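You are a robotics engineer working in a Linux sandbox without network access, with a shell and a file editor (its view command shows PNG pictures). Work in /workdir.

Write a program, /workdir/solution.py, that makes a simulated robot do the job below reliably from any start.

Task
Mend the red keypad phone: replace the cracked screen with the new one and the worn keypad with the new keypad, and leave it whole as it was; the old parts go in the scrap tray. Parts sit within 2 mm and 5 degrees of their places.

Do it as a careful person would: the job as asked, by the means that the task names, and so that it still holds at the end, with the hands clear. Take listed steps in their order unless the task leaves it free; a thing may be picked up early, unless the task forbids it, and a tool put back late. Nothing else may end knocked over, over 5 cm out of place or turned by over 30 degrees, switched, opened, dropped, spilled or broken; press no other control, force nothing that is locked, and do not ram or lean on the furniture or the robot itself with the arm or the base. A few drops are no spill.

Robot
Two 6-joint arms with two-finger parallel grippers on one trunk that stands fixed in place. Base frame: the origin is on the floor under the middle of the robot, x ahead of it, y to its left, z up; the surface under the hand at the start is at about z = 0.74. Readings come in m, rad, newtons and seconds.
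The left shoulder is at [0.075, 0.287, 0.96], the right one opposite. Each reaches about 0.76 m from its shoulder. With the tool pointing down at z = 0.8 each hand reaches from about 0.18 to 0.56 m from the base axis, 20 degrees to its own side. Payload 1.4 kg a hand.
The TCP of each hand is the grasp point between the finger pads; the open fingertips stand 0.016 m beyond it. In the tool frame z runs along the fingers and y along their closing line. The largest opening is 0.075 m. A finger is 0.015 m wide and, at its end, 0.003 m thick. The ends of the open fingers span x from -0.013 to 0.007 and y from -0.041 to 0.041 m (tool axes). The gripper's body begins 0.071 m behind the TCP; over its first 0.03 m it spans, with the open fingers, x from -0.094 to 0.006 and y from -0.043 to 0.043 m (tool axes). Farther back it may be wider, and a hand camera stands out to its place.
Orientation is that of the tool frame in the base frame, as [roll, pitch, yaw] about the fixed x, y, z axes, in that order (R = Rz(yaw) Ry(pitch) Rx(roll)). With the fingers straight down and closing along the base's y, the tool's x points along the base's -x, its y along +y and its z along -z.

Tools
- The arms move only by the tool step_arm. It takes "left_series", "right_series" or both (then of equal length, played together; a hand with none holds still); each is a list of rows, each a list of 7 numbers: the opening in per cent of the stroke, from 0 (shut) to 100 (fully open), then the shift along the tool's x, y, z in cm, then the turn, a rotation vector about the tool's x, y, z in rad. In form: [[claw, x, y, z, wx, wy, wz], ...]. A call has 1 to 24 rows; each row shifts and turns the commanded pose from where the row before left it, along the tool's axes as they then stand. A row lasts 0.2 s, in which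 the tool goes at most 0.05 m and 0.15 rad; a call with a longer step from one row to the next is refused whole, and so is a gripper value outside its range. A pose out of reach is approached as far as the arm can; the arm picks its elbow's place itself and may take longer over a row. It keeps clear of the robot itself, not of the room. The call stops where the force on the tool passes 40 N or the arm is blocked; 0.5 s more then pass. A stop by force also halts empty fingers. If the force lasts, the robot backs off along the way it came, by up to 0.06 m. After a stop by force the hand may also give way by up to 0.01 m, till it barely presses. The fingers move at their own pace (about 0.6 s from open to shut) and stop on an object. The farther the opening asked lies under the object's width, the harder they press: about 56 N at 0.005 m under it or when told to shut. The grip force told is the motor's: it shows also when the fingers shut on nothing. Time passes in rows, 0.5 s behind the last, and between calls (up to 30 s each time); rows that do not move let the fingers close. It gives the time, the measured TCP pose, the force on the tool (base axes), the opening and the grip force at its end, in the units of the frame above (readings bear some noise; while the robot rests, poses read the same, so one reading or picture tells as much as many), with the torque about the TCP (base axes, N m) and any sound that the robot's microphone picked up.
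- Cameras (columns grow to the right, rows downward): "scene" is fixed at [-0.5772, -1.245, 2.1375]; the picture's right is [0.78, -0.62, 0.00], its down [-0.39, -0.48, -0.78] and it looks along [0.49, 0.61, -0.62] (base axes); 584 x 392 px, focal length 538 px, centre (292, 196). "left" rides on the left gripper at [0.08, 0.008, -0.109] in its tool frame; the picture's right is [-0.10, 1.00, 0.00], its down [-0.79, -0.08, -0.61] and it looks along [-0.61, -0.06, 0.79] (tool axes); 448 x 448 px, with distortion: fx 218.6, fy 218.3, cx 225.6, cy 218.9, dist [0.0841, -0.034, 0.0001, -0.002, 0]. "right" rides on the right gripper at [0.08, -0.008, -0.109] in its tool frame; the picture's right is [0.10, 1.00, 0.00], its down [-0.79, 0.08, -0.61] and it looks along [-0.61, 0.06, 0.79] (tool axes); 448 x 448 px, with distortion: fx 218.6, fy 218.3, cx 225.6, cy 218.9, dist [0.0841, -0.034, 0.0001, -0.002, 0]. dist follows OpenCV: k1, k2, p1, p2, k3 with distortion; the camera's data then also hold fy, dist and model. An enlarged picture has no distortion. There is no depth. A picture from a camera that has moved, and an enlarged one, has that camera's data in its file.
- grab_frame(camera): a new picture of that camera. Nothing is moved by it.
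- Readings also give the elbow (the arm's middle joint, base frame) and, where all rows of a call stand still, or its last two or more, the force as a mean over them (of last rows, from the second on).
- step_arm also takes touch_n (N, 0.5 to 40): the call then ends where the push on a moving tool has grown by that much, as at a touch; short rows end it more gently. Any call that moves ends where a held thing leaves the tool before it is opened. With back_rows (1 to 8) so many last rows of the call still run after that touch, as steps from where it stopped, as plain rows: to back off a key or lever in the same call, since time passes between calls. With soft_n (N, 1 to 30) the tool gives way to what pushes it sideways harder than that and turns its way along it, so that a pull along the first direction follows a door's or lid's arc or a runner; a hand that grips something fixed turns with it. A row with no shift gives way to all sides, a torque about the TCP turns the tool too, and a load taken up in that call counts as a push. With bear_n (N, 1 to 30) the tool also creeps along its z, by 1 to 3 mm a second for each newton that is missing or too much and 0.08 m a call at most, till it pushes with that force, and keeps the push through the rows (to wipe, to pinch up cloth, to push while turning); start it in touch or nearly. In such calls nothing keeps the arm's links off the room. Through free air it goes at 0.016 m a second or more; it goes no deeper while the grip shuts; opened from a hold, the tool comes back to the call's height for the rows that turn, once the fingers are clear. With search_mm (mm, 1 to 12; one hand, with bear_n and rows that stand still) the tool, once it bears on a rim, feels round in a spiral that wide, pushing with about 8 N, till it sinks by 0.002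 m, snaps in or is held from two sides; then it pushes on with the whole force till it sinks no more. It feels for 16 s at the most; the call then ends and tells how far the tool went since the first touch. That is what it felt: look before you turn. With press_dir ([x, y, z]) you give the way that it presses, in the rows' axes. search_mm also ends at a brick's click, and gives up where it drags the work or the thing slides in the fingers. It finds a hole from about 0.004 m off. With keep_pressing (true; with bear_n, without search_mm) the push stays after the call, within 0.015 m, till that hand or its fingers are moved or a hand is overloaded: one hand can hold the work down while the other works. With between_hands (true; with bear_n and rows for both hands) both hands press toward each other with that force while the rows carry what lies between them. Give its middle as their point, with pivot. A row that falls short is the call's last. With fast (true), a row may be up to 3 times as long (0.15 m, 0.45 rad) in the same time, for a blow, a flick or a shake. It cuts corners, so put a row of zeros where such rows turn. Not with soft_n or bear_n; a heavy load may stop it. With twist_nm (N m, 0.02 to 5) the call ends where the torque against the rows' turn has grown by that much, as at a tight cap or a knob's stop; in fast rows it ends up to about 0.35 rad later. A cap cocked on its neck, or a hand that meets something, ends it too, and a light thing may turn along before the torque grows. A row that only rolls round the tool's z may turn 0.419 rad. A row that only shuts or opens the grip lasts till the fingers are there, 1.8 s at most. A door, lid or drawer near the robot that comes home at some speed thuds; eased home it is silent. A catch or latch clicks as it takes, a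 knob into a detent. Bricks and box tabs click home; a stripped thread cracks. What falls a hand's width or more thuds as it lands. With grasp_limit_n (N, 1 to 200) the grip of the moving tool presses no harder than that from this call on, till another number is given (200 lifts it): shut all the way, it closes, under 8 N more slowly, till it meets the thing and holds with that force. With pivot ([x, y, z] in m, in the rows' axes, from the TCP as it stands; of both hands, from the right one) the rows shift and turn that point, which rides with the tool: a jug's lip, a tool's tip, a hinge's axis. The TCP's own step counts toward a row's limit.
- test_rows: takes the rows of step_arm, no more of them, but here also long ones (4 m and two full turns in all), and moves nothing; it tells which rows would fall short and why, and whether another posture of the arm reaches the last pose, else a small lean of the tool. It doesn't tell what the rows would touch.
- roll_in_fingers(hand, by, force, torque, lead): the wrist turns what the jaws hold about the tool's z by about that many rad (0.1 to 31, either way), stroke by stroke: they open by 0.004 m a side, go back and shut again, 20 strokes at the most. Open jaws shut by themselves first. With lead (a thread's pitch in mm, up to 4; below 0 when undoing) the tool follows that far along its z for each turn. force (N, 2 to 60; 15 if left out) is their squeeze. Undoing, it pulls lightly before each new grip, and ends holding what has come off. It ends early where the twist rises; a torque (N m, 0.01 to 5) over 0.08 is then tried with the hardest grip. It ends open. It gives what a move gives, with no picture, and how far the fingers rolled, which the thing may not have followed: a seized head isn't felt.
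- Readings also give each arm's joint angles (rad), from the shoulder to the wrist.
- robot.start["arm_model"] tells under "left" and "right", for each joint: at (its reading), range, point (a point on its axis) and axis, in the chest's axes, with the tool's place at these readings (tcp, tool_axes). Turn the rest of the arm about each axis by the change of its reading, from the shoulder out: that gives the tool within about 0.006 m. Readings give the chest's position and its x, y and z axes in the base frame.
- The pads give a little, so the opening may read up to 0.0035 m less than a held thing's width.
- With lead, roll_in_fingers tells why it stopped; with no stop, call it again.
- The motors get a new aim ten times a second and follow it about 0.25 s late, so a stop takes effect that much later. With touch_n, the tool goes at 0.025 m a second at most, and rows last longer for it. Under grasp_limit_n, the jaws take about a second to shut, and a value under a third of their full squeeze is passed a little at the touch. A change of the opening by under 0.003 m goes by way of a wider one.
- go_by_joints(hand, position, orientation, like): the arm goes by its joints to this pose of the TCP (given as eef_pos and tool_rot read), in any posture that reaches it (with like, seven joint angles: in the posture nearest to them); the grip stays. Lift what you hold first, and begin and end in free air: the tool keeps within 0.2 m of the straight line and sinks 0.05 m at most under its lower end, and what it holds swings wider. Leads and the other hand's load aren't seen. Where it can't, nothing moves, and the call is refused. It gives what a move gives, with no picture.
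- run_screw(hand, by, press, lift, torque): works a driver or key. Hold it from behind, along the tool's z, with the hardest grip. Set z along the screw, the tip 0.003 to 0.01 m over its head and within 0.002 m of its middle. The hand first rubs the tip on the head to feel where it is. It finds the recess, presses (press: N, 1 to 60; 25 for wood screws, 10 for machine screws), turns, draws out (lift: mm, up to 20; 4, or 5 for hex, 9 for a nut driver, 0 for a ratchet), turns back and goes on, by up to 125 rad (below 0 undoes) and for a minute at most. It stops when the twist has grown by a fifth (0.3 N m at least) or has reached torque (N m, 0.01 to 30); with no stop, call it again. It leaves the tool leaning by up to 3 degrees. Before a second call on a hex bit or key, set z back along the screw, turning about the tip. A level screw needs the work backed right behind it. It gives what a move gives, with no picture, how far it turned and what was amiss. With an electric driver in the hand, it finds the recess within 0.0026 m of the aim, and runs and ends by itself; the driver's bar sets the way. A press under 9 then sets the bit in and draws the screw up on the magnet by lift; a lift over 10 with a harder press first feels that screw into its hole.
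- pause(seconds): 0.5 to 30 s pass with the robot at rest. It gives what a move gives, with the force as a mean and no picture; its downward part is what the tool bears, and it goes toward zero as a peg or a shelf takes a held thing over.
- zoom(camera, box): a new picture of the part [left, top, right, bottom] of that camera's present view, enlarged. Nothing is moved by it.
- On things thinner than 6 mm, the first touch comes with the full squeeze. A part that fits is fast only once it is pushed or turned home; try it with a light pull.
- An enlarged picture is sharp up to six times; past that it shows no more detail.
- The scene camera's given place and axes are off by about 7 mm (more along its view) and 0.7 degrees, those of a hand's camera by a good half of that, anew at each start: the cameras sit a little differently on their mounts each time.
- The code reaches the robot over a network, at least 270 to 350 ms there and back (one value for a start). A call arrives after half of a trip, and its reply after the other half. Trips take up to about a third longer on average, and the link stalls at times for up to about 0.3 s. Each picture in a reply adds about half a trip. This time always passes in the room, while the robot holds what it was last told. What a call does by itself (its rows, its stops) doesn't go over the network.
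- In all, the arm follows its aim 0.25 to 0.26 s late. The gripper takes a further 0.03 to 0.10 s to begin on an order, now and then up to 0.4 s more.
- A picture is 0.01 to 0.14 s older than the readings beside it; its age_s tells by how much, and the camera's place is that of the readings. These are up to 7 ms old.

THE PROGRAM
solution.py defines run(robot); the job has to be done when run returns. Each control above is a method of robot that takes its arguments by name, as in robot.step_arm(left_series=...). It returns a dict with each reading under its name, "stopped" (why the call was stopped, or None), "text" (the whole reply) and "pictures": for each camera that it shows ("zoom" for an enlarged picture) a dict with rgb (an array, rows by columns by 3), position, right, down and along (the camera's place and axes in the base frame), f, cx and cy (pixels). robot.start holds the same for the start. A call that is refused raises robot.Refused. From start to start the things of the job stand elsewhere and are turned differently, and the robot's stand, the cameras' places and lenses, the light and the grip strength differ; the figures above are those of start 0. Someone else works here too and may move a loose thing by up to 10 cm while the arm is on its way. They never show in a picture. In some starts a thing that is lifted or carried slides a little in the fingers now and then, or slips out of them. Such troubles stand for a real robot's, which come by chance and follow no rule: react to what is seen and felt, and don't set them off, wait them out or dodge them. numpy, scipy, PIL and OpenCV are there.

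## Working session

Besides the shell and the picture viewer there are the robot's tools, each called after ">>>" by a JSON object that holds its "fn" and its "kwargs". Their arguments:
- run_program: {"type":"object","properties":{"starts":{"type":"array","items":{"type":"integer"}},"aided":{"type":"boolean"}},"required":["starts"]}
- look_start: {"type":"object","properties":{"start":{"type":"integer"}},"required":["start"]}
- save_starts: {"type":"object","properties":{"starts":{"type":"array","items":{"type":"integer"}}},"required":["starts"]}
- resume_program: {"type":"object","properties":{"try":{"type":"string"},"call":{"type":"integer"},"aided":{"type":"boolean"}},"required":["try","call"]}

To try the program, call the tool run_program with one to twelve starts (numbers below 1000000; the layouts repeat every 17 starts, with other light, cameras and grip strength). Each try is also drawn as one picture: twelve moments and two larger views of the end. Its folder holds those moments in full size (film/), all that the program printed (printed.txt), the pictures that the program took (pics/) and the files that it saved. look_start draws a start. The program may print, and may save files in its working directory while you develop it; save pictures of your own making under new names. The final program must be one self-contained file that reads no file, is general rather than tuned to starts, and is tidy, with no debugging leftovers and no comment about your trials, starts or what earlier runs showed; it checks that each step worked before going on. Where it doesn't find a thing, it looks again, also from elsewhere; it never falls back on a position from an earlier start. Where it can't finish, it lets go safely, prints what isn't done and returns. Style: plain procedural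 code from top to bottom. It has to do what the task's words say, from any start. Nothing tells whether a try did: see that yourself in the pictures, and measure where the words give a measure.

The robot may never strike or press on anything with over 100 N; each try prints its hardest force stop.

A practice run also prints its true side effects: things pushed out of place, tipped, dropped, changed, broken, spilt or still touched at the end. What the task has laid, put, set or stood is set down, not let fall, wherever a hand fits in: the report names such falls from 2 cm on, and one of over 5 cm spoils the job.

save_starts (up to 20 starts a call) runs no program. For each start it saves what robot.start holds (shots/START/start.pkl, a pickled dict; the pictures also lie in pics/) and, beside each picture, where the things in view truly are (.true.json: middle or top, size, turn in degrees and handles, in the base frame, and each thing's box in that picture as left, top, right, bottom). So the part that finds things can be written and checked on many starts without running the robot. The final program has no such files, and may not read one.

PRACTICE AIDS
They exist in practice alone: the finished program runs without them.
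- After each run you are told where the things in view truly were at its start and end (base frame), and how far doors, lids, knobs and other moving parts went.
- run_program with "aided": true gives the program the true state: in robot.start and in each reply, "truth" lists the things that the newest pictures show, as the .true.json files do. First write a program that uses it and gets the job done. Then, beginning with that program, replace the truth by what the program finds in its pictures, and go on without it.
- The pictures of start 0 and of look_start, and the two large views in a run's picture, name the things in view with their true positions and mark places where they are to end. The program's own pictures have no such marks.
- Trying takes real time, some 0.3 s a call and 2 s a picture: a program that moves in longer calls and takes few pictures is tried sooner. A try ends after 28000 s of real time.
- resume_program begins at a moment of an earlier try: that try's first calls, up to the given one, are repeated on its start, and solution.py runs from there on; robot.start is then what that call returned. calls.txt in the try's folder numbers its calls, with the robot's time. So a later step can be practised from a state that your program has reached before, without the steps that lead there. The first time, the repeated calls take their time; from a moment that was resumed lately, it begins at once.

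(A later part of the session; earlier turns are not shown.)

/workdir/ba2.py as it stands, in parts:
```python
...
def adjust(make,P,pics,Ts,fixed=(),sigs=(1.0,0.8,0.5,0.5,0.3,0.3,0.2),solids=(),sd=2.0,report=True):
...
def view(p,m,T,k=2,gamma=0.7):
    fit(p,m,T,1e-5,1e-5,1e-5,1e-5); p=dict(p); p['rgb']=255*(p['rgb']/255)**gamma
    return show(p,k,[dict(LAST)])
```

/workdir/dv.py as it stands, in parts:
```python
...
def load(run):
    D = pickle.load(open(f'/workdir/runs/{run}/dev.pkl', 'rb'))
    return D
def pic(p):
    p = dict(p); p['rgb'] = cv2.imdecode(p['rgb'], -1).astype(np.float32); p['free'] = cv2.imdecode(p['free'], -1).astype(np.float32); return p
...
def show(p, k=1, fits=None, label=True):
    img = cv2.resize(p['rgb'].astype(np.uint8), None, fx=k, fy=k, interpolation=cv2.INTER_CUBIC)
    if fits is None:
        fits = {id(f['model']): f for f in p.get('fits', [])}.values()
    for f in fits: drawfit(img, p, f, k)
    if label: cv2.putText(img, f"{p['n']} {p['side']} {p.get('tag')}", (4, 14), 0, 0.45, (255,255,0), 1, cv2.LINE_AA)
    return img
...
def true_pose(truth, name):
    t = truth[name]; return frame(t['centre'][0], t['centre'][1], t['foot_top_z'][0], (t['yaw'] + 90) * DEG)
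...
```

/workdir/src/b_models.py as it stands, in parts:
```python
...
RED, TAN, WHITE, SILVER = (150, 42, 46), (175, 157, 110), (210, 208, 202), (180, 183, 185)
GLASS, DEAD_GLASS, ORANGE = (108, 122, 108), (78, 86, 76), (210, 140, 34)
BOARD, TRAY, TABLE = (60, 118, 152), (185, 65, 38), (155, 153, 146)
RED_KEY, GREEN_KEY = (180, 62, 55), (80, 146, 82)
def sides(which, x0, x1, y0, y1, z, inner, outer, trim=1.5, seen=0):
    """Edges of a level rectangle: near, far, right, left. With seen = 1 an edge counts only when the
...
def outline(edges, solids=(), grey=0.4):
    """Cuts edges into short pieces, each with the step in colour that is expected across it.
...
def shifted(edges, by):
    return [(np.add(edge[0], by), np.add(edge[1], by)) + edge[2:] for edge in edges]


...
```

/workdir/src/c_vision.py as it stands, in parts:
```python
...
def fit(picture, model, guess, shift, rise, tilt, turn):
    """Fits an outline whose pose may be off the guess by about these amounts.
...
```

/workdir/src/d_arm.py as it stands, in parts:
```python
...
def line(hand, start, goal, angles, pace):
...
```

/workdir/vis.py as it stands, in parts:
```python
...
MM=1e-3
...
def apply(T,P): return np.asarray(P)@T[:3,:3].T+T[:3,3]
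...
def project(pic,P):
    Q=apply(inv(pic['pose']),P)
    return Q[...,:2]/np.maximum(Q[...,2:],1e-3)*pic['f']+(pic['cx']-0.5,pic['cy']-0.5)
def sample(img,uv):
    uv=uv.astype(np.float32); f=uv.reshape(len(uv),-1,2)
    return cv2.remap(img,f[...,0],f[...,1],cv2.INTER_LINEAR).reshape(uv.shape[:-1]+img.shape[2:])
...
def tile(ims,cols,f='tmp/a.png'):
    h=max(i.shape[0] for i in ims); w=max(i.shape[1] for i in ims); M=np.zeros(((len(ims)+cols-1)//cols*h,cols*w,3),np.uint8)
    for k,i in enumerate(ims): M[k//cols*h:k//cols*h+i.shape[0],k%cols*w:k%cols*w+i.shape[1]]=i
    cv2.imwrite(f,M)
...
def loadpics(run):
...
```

View /workdir/o.png

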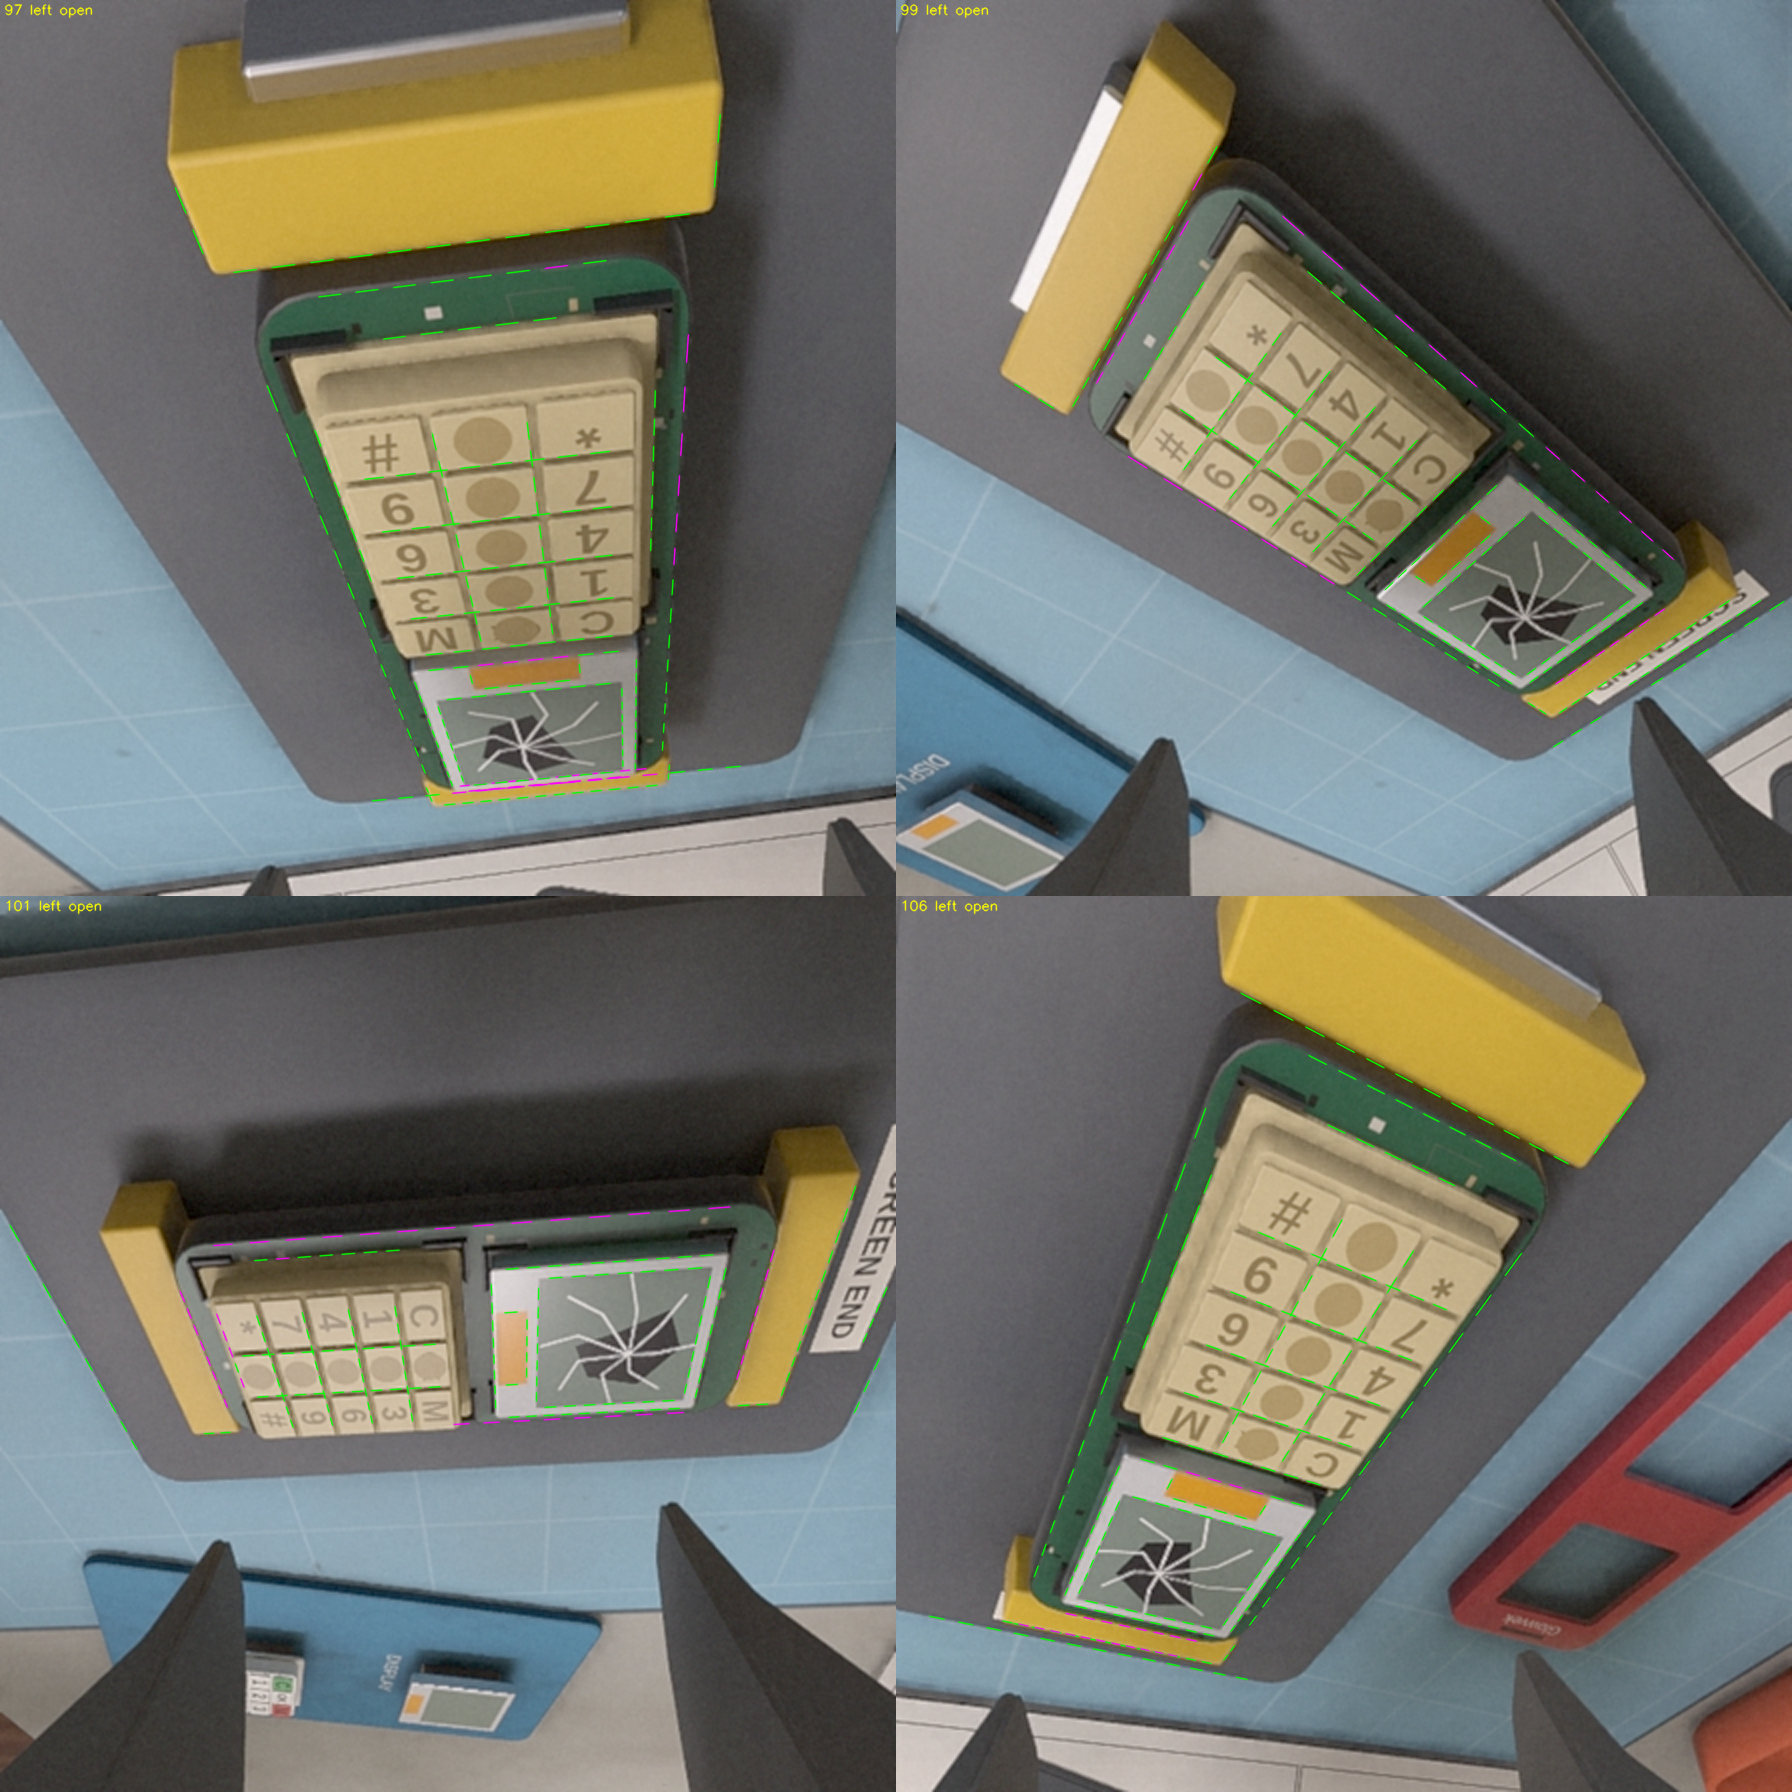

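```bash
cd /workdir; cat >> ba2.py <<'E'
def gridded(p,T,x0,x1,y0,y1,z,k=12,every=5,gamma=0.6):
    X,Y=np.meshgrid(np.arange(x0,x1,1/k),np.arange(y1,y0,-1/k))
    img=sample(p['rgb'],project(p,apply(T,np.stack([X,Y,X*0+z],-1)*MM))); img=(255*(img/255)**gamma).astype(np.uint8); o=img.copy()
    for x in range(-200,200,every):
        if x0<x<x1: u=int((x-x0)*k); cv2.line(o,(u,0),(u,9999),(255,255,255),1); cv2.putText(img,str(x),(u+1,10),0,0.35,(255,255,0),1)
    for y in range(-200,200,every):
        if y0<y<y1: v=int((y1-y)*k); cv2.line(o,(0,v),(9999,v),(255,255,255),1); cv2.putText(img,str(y),(0,v-1),0,0.35,(255,255,0),1)
    return cv2.addWeighted(img,0.8,o,0.2,0)
def old(run):
    import vis
    out=[]
    for p in vis.loadpics(run):
        out.append(dict(rgb=p['img'].astype(np.float32),eye=p['pose'],f=p['f'],centre=np.array([p['cx'],p['cy']])-.5,free=p['free'].astype(np.float32),solids=[],n=len(out),side=p['hand'],tag=p['tag'],o=p))
    return out
E
sed -n 95,136p vis.py
cat > t12.py <<'E'
from ba2 import *
pics=[pic(p) for r in ('007_start13','007_start12') for p in load(r)['pics'] if p['tag']=='open']; Ts=pickle.load(open('tmp/t11.pkl','rb'))
tile([gridded(pics[i],Ts[i],-60,60,-26,26,31) for i in (9,10,11)],1,'o.png')
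E
python3 t12.py
```

```text
                    [(6,0,-12),(6,8,-12),(-35,0,-12),(-35,8,-12),(6,0,-66),(6,32,-55),(6,32,-66),(-90,0,-60),(-90,32,-60)]):
            out.append(np.array([(a,s*(y+b),c) for a,b,c in pts])*MM)
    out.append(np.array([(a,b,c) for a in (7,-94) for b in (-75,75) for c in (-62,-100)])*MM)
    return out
def prep(p,tool=None,opening=0.075,margin=0.007):
    pic=dict(p); pic['pose']=cam(p); pic['img']=p['rgb'].astype(np.float32); free=np.ones(p['rgb'].shape[:2],np.float32)
    if tool is not None:
        for h in finger_hulls(opening,margin):
            poly=cv2.convexHull(np.clip(project(pic,apply(tool,h)),-5000,5000).astype(np.int32))
            cv2.fillConvexPoly(free,poly,0); cv2.polylines(free,[poly],True,0,max(1,int(2*margin*p['f']/0.14)))
    pic['free']=free; return pic
def draw(pic,m,T,d=None,k=2,im=None):
    if im is None:
        im=cv2.resize((pic['img']*(0.6+0.4*pic['free'][...,None]))[...,::-1].astype(np.uint8),None,fx=k,fy=k,interpolation=cv2.INTER_CUBIC)
    a=project(pic,apply(T,m['at']-m['half']*.7)); b=project(pic,apply(T,m['at']+m['half']*.7))
    for i in range(len(a)):
        c=(0,255,0) if d is None or d['good'][i] else ((255,0,255) if d['seen'][i] else (128,128,128))
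        if max(abs(a[i]).max(),abs(b[i]).max())<3000: cv2.line(im,tuple((((a[i]+.5)*k-.5)*16).astype(int).tolist()),tuple((((b[i]+.5)*k-.5)*16).astype(int).tolist()),c,1,cv2.LINE_AA,4)
    return im
def tile(ims,cols,f='tmp/a.png'):
    h=max(i.shape[0] for i in ims); w=max(i.shape[1] for i in ims); M=np.zeros(((len(ims)+cols-1)//cols*h,cols*w,3),np.uint8)
    for k,i in enumerate(ims): M[k//cols*h:k//cols*h+i.shape[0],k%cols*w:k%cols*w+i.shape[1]]=i
    cv2.imwrite(f,M)
def gridded(pic,T,half,step=0.2e-3,every=10):
    im,_=bird(pic,T,np.array(half)*MM,step); im=np.ascontiguousarray(im[...,::-1]).clip(0,255).astype(np.uint8)
    for v in range(-200,200,every):
        r=int(round((half[0]-v)*MM/step)); c=int(round((half[1]-v)*MM/step))
        cv2.putText(im,str(v),(0,r+4),0,0.35,(255,255,255),1); cv2.putText(im,str(v),(c-8,10),0,0.35,(255,255,255),1)
        for u in range(-200,200,every): cv2.circle(im,(int(round((half[1]-u)*MM/step)),r),1,(0,255,255),-1)
    return im
def loadpics(run):
    import pickle, kin
    L=pickle.load(open(f'runs/{run}/log.pkl','rb')); out=[]; r0=L[0][2]; tr={}
    for i,(n,kw,r,e) in enumerate(L):
        if 'left_eef_pos' in r: r0=r
        for t in r.get('truth') or []: tr={**tr,t['name']:t}
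        if n=='zoom' and kw['camera']!='scene':
            h=kw['camera']; p=prep(r['pictures']['zoom'],kin.pose(r0,h),r0[h+'_opening'])
            p.update(tag=e['tag'],hand=h,i=i,read=r0,truth=tr,tool=kin.pose(r0,h),run=run,cmd=e[h]); out.append(p)
    return out
def tframe(p,name,z=None):
    t=p['truth'][name]; return frame([t['centre'][0],t['centre'][1],t['foot_top_z'][0] if z is None else z],np.radians(t['yaw']+90))
```

View /workdir/o.png

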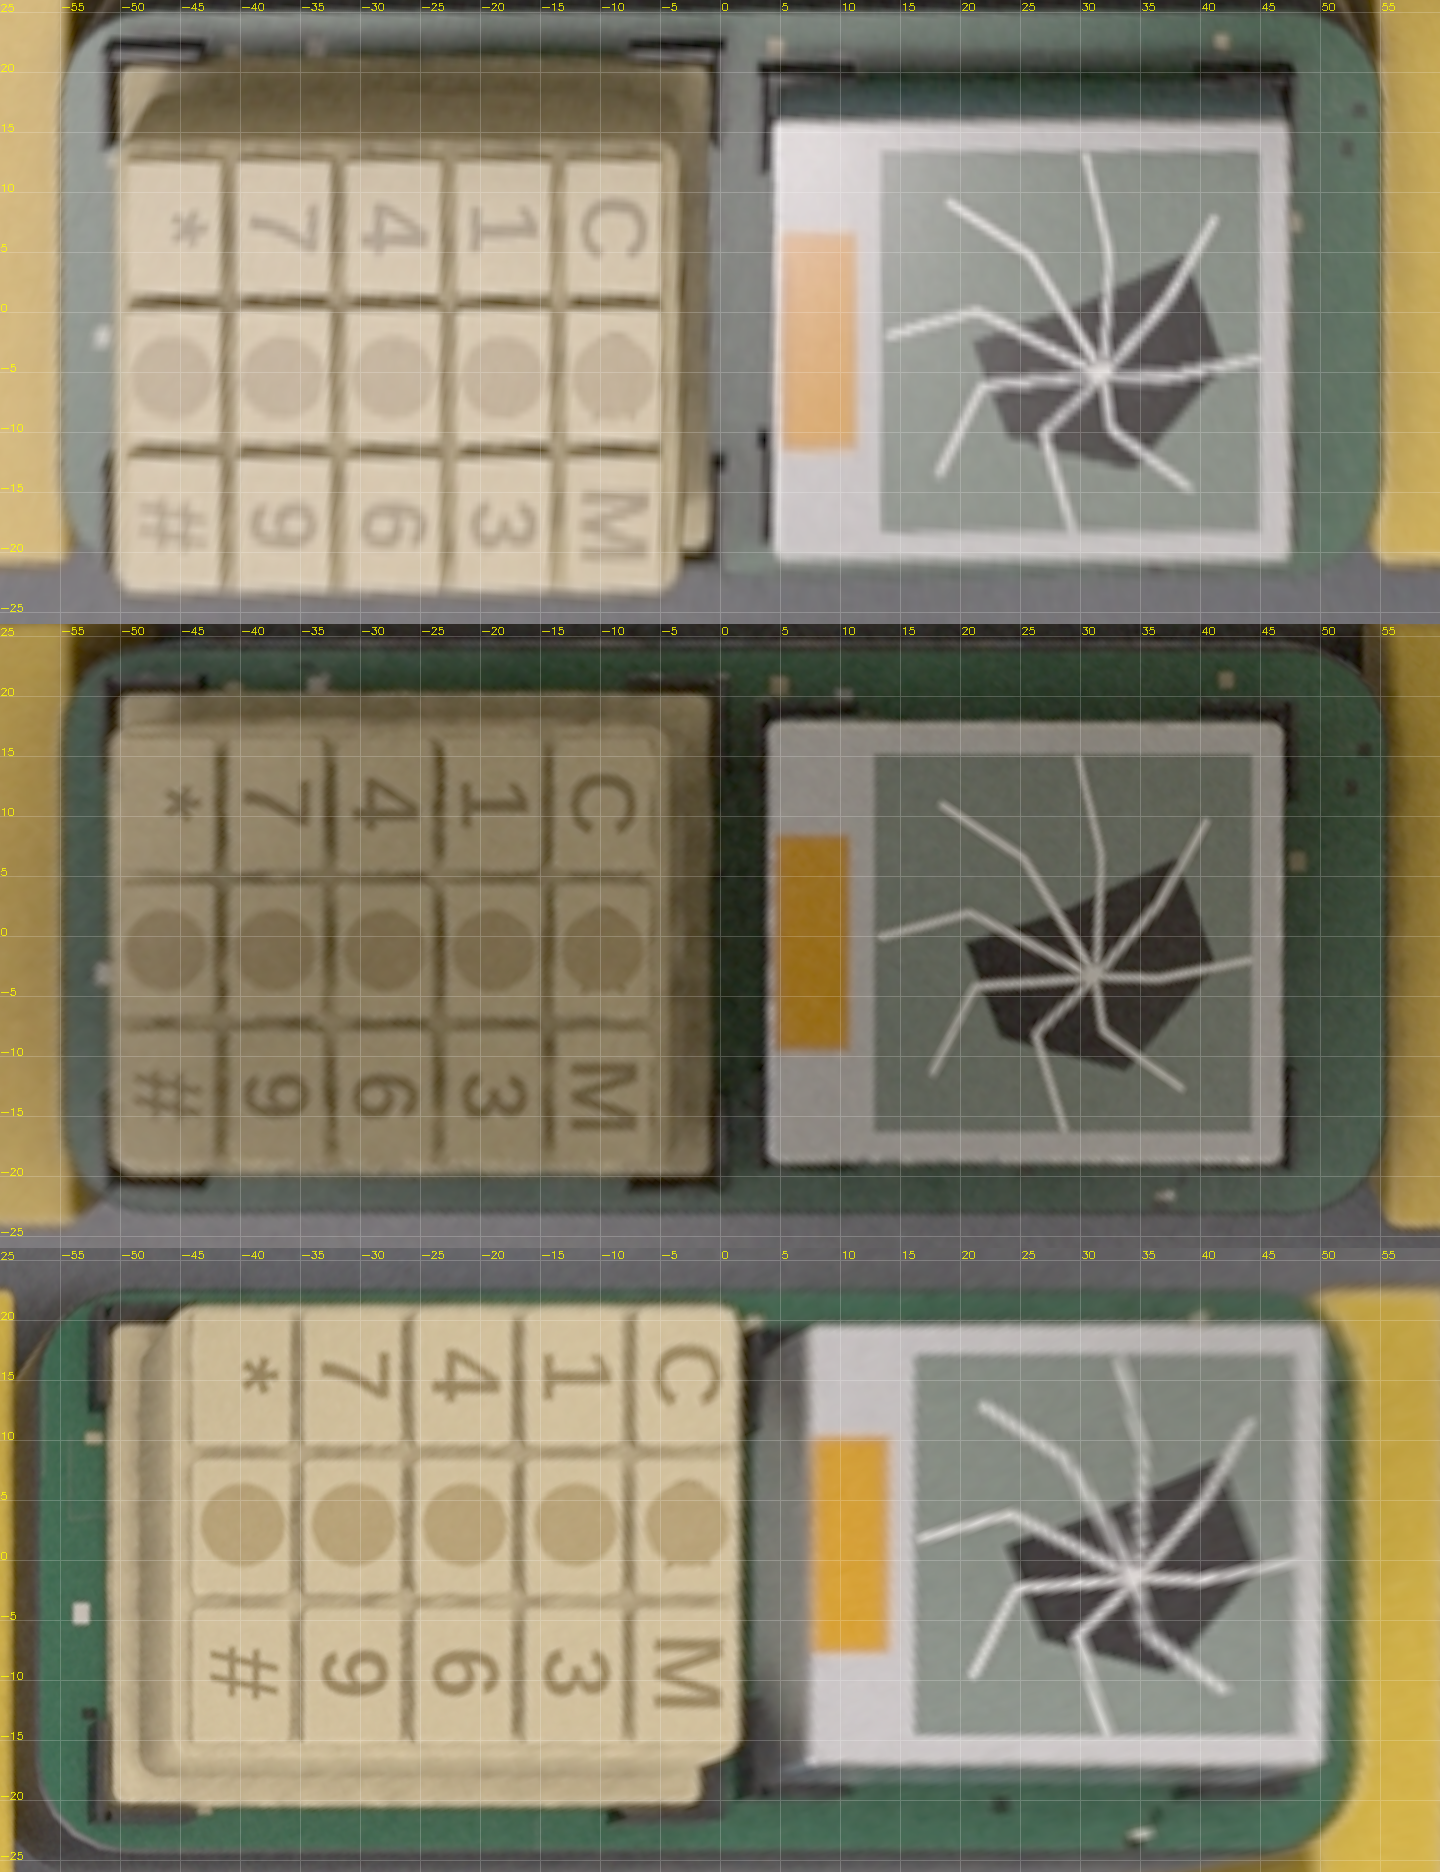

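```bash
cd /workdir; cat > t13.py <<'E'
from ba2 import *
pics=[p for r in ('005_start0','005_start2','006_start13') for p in old(r) if p['tag'] in('new keypad','new screen')]
print([(p['n'],p['tag'],round(p['f'])) for p in pics])
tile([show(p) for p in pics[:30:2]],4,'o.png')
E
python3 t13.py
```

```text
[(14, 'new keypad', 294), (15, 'new keypad', 880), (16, 'new keypad', 294), (17, 'new keypad', 879), (18, 'new keypad', 294), (19, 'new keypad', 879), (20, 'new keypad', 295), (21, 'new keypad', 880), (22, 'new screen', 295), (23, 'new screen', 881), (24, 'new screen', 295), (25, 'new screen', 879), (26, 'new screen', 294), (27, 'new screen', 880), (28, 'new screen', 295), (29, 'new screen', 881), (14, 'new keypad', 294), (15, 'new keypad', 881), (16, 'new keypad', 295), (17, 'new keypad', 880), (18, 'new keypad', 295), (19, 'new keypad', 881), (20, 'new keypad', 293), (21, 'new keypad', 885), (22, 'new screen', 294), (23, 'new screen', 881), (24, 'new screen', 295), (25, 'new screen', 880), (26, 'new screen', 295), (27, 'new screen', 881), (28, 'new screen', 293), (29, 'new screen', 886), (14, 'new keypad', 294), (15, 'new keypad', 880), (16, 'new keypad', 295), (17, 'new keypad', 879), (18, 'new keypad', 294), (19, 'new keypad', 879), (20, 'new keypad', 295), (21, 'new keypad', 879), (22, 'new screen', 294), (23, 'new screen', 880), (24, 'new screen', 295), (25, 'new screen', 879), (26, 'new screen', 294), (27, 'new screen', 879), (28, 'new screen', 295), (29, 'new screen', 879)]
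```

View /workdir/o.png

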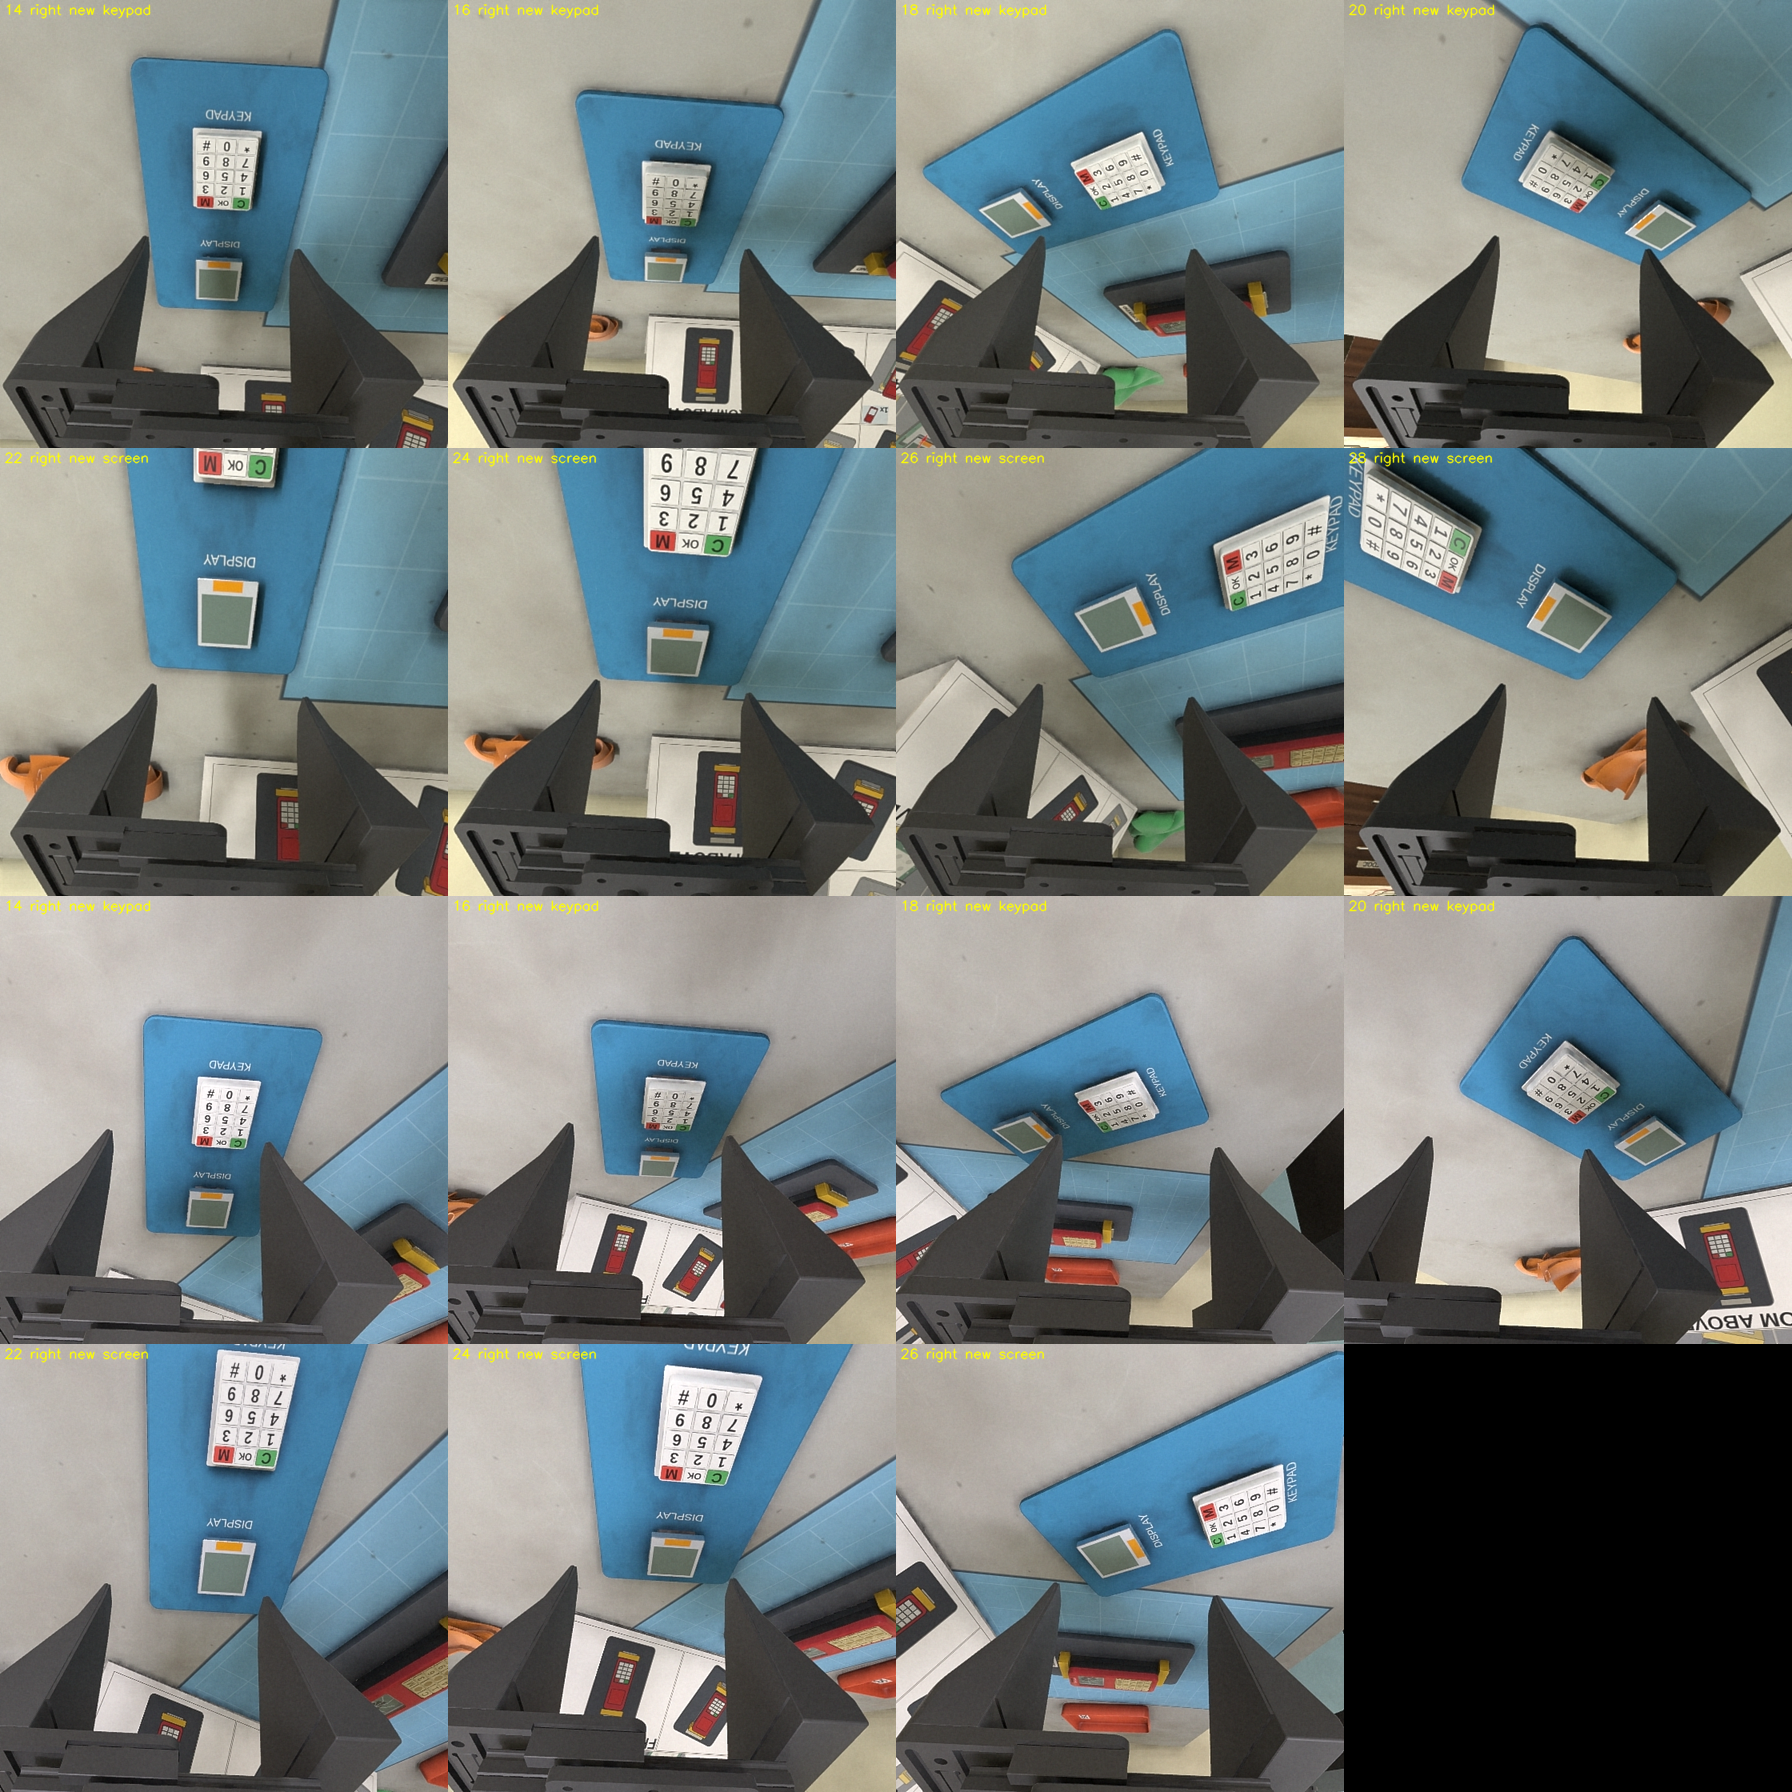

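```bash
cd /workdir; cat > t13.py <<'E'
from ba2 import *
pics=[p for r in ('005_start0','005_start2','006_start13') for p in old(r) if p['tag']=='new keypad' or (p['tag']=='new screen' and p['f']<400)]
def make(g):
    return (sides('nfrl',-95+g.d,95+g.d,-g.py,g.py,g.pz,BOARD,TABLE,12,1)
      + shifted(sides('nrl',-g.fx,g.fx,-g.fy,g.fy,g.fz,WHITE,BOARD,2,1)+sides('nrl',-g.fx,g.fx,-g.fy,g.fy,g.fz0,WHITE,BOARD,2,-1)
         +sides('f',-g.kx,g.kx,-g.ky,g.ky,g.kz,WHITE,BOARD,3,1)
         +sides('nfrl',g.r0,g.r1,-g.ry1,-g.ry0,g.rz,RED_KEY,WHITE,1)+sides('nfrl',g.r0,g.r1,g.ry0,g.ry1,g.rz,GREEN_KEY,WHITE,1)
         +[((g.gx+i*g.gp,-15,g.gz),(g.gx+i*g.gp,15,g.gz),(1,0,0),WHITE,(160,160,155),0) for i in range(3)]
         +[((-20,s*g.gy,g.gz),(12,s*g.gy,g.gz),(0,s,0),WHITE,(160,160,155),0) for s in (1,-1)]
         ,(-40,0,13))
      + shifted(sides('nfrl',-21,21,-17.88,17.88,4.95,SILVER,BOARD,2,1)+sides('nfrl',-12.3,18.55,-15.5,15.5,5,GLASS,SILVER,1)+sides('frl',-20.5,-14.4,-8.78,8.78,5,ORANGE,SILVER,1),(48,0,13)))
P=dict(d=0,py=55,pz=4.1,fx=24.5,fy=20,fz=1,fz0=0,kx=22.4,ky=17.9,kz=7.5,gx=-13.9,gp=8.73,gz=8.4,gy=5.3,r0=13.5,r1=21.3,ry0=6.2,ry1=16.9,rz=8.4)
SOL=[((-61.9,-17.4,13),(-18.1,17.4,20.3))]
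m=outline(make(type('P',(),P)),SOL); Ts=[]
for p in pics:
    T,q=fit(p,m,true_pose(p['o']['truth'],'spares board'),0.02,0.01,0.08,0.1); T,q=fit(p,m,T,0.004,0.01,0.08,0.03); Ts.append(T); print(round(q,2),end=' ')
P,Ts=adjust(make,P,pics,Ts,('ky',),solids=SOL)
m=outline(make(type('P',(),P)),SOL)
tile([view(pics[i],m,Ts[i],gamma=1.3) for i in (1,3,15,29)],2,'o.png')
E
python3 t13.py
```

```text
0.72 0.82 0.8 0.47 0.81 0.73 0.65 0.87 0.93 0.99 0.76 0.68 0.8 0.91 0.74 0.83 0.79 0.93 0.82 0.92 0.95 0.92 0.8 0.88 0.88 0.77 0.35 0.8 0.8 0.85 0.57 0.68 1.0 0.76 0.8 0.91 d=-0.06, py=54.97, pz=4.11, fx=24.91, fy=20.07, fz=1.28(0.17), fz0=0.16, kx=22.47, kz=7.27, gx=-14.05, gp=8.73, gz=8.72, gy=5.19, r0=13.33, r1=21.14, ry0=6.34, ry1=17.12, rz=8.05
[-95.1   0.    4.1] 1 n7 ok1.00 m0.03 s0.03 [ 75 140 183 158 156 156]
[94.9  0.   4.1] 1 n338 ok0.91 m-0.02 s0.14 [ 63 116 144 137 136 132]
[ -0.1 -55.    4.1] 1 n226 ok0.95 m0.01 s0.16 [ 77 142 181 158 157 152]
[-0.1 55.   4.1] 1 n223 ok0.98 m0.02 s0.15 [ 59 113 144 113 132 139]
[-64.9   0.   14.3] 1 n63 ok0.97 m-0.07 s0.16 [238 235 239  74 122 161]
[-40.  -20.1  14.3] 1 n113 ok0.95 m-0.04 s0.12 [229 232 241  64 112 145]
[-40.   20.1  14.3] 1 n176 ok0.93 m-0.14 s0.36 [188 188 179  33  59  70]
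[-64.9   0.   13.2] -1 n225 ok0.75 m0.02 s0.18 [209 210 216  52  86 112]
[-40.  -20.1  13.2] -1 n165 ok1.00 m0.03 s0.05 [212 210 210  43  73  91]
[-40.   20.1  13.2] -1 n98 ok0.87 m-0.08 s0.30 [106 110 108  16  30  34]
[-17.5   0.   20.3] 1 n231 ok0.76 m0.05 s0.18 [177 169 155  53  95 119]
[-26.7 -11.7  21. ] 0 n71 ok0.82 m0.00 s0.16 [187  77  72 212 204 203]
[-18.9 -11.7  21. ] 0 n72 ok0.83 m-0.05 s0.20 [153  72  64 114 125 143]
[-22.8 -17.1  21. ] 0 n36 ok0.83 m-0.07 s0.11 [206  82  76 213 209 208]
[-22.8  -6.3  21. ] 0 n36 ok0.86 m0.04 s0.12 [193  79  72 212 208 205]
[-26.7  11.7  21. ] 0 n72 ok0.82 m0.03 s0.16 [ 93 157  99 184 185 183]
[-18.9  11.7  21. ] 0 n72 ok0.67 m-0.15 s0.28 [ 84 145  90  94 130 139]
[-22.8   6.3  21. ] 0 n36 ok0.81 m-0.03 s0.14 [ 90 161  97 191 191 183]
[-22.8  17.1  21. ] 0 n35 ok0.57 m-0.08 s0.23 [ 83 151  92  99 125 131]
[-54.1   0.   21.7] 0 n264 ok0.61 m0.01 s0.32 [215 214 208 209 208 206]
[-45.3   0.   21.7] 0 n272 ok0.56 m-0.04 s0.23 [208 208 203 206 203 204]
[-36.6   0.   21.7] 0 n273 ok0.55 m-0.04 s0.26 [207 205 202 206 204 199]
[-44.    5.2  21.7] 0 n271 ok0.74 m-0.06 s0.23 [217 216 211 204 203 198]
[-44.   -5.2  21.7] 0 n271 ok0.74 m-0.08 s0.34 [223 221 217 213 212 207]
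[69.  0. 18.] 1 n198 ok0.79 m0.07 s0.18 [142 146 141  55 102 128]
[ 48.  -17.9  18. ] 1 n146 ok0.93 m0.06 s0.10 [190 196 194  63 114 151]
[48.  17.9 18. ] 1 n173 ok0.97 m0.05 s0.15 [168 168 166  39  73  95]
[35.7  0.  18. ] 0 n176 ok0.69 m-0.03 s0.13 [107 119 107 191 172 158]
[66.6  0.  18. ] 0 n173 ok0.79 m-0.14 s0.27 [104 116 106 131 144 152]
[ 51.1 -15.5  18. ] 0 n176 ok0.98 m-0.07 s0.10 [110 124 117 178 188 193]
[51.1 15.5 18. ] 0 n162 ok0.96 m-0.10 s0.19 [100 111 100 163 164 165]
[33.6  0.  18. ] 0 n99 ok0.76 m-0.05 s0.08 [201 135  41 167 166 137]
[30.6 -8.8 18. ] 0 n28 ok0.89 m-0.04 s0.08 [203 137  46 188 192 190]
[30.6  8.8 18. ] 0 n24 ok0.92 m-0.06 s0.10 [199 131  41 177 176 171]
```

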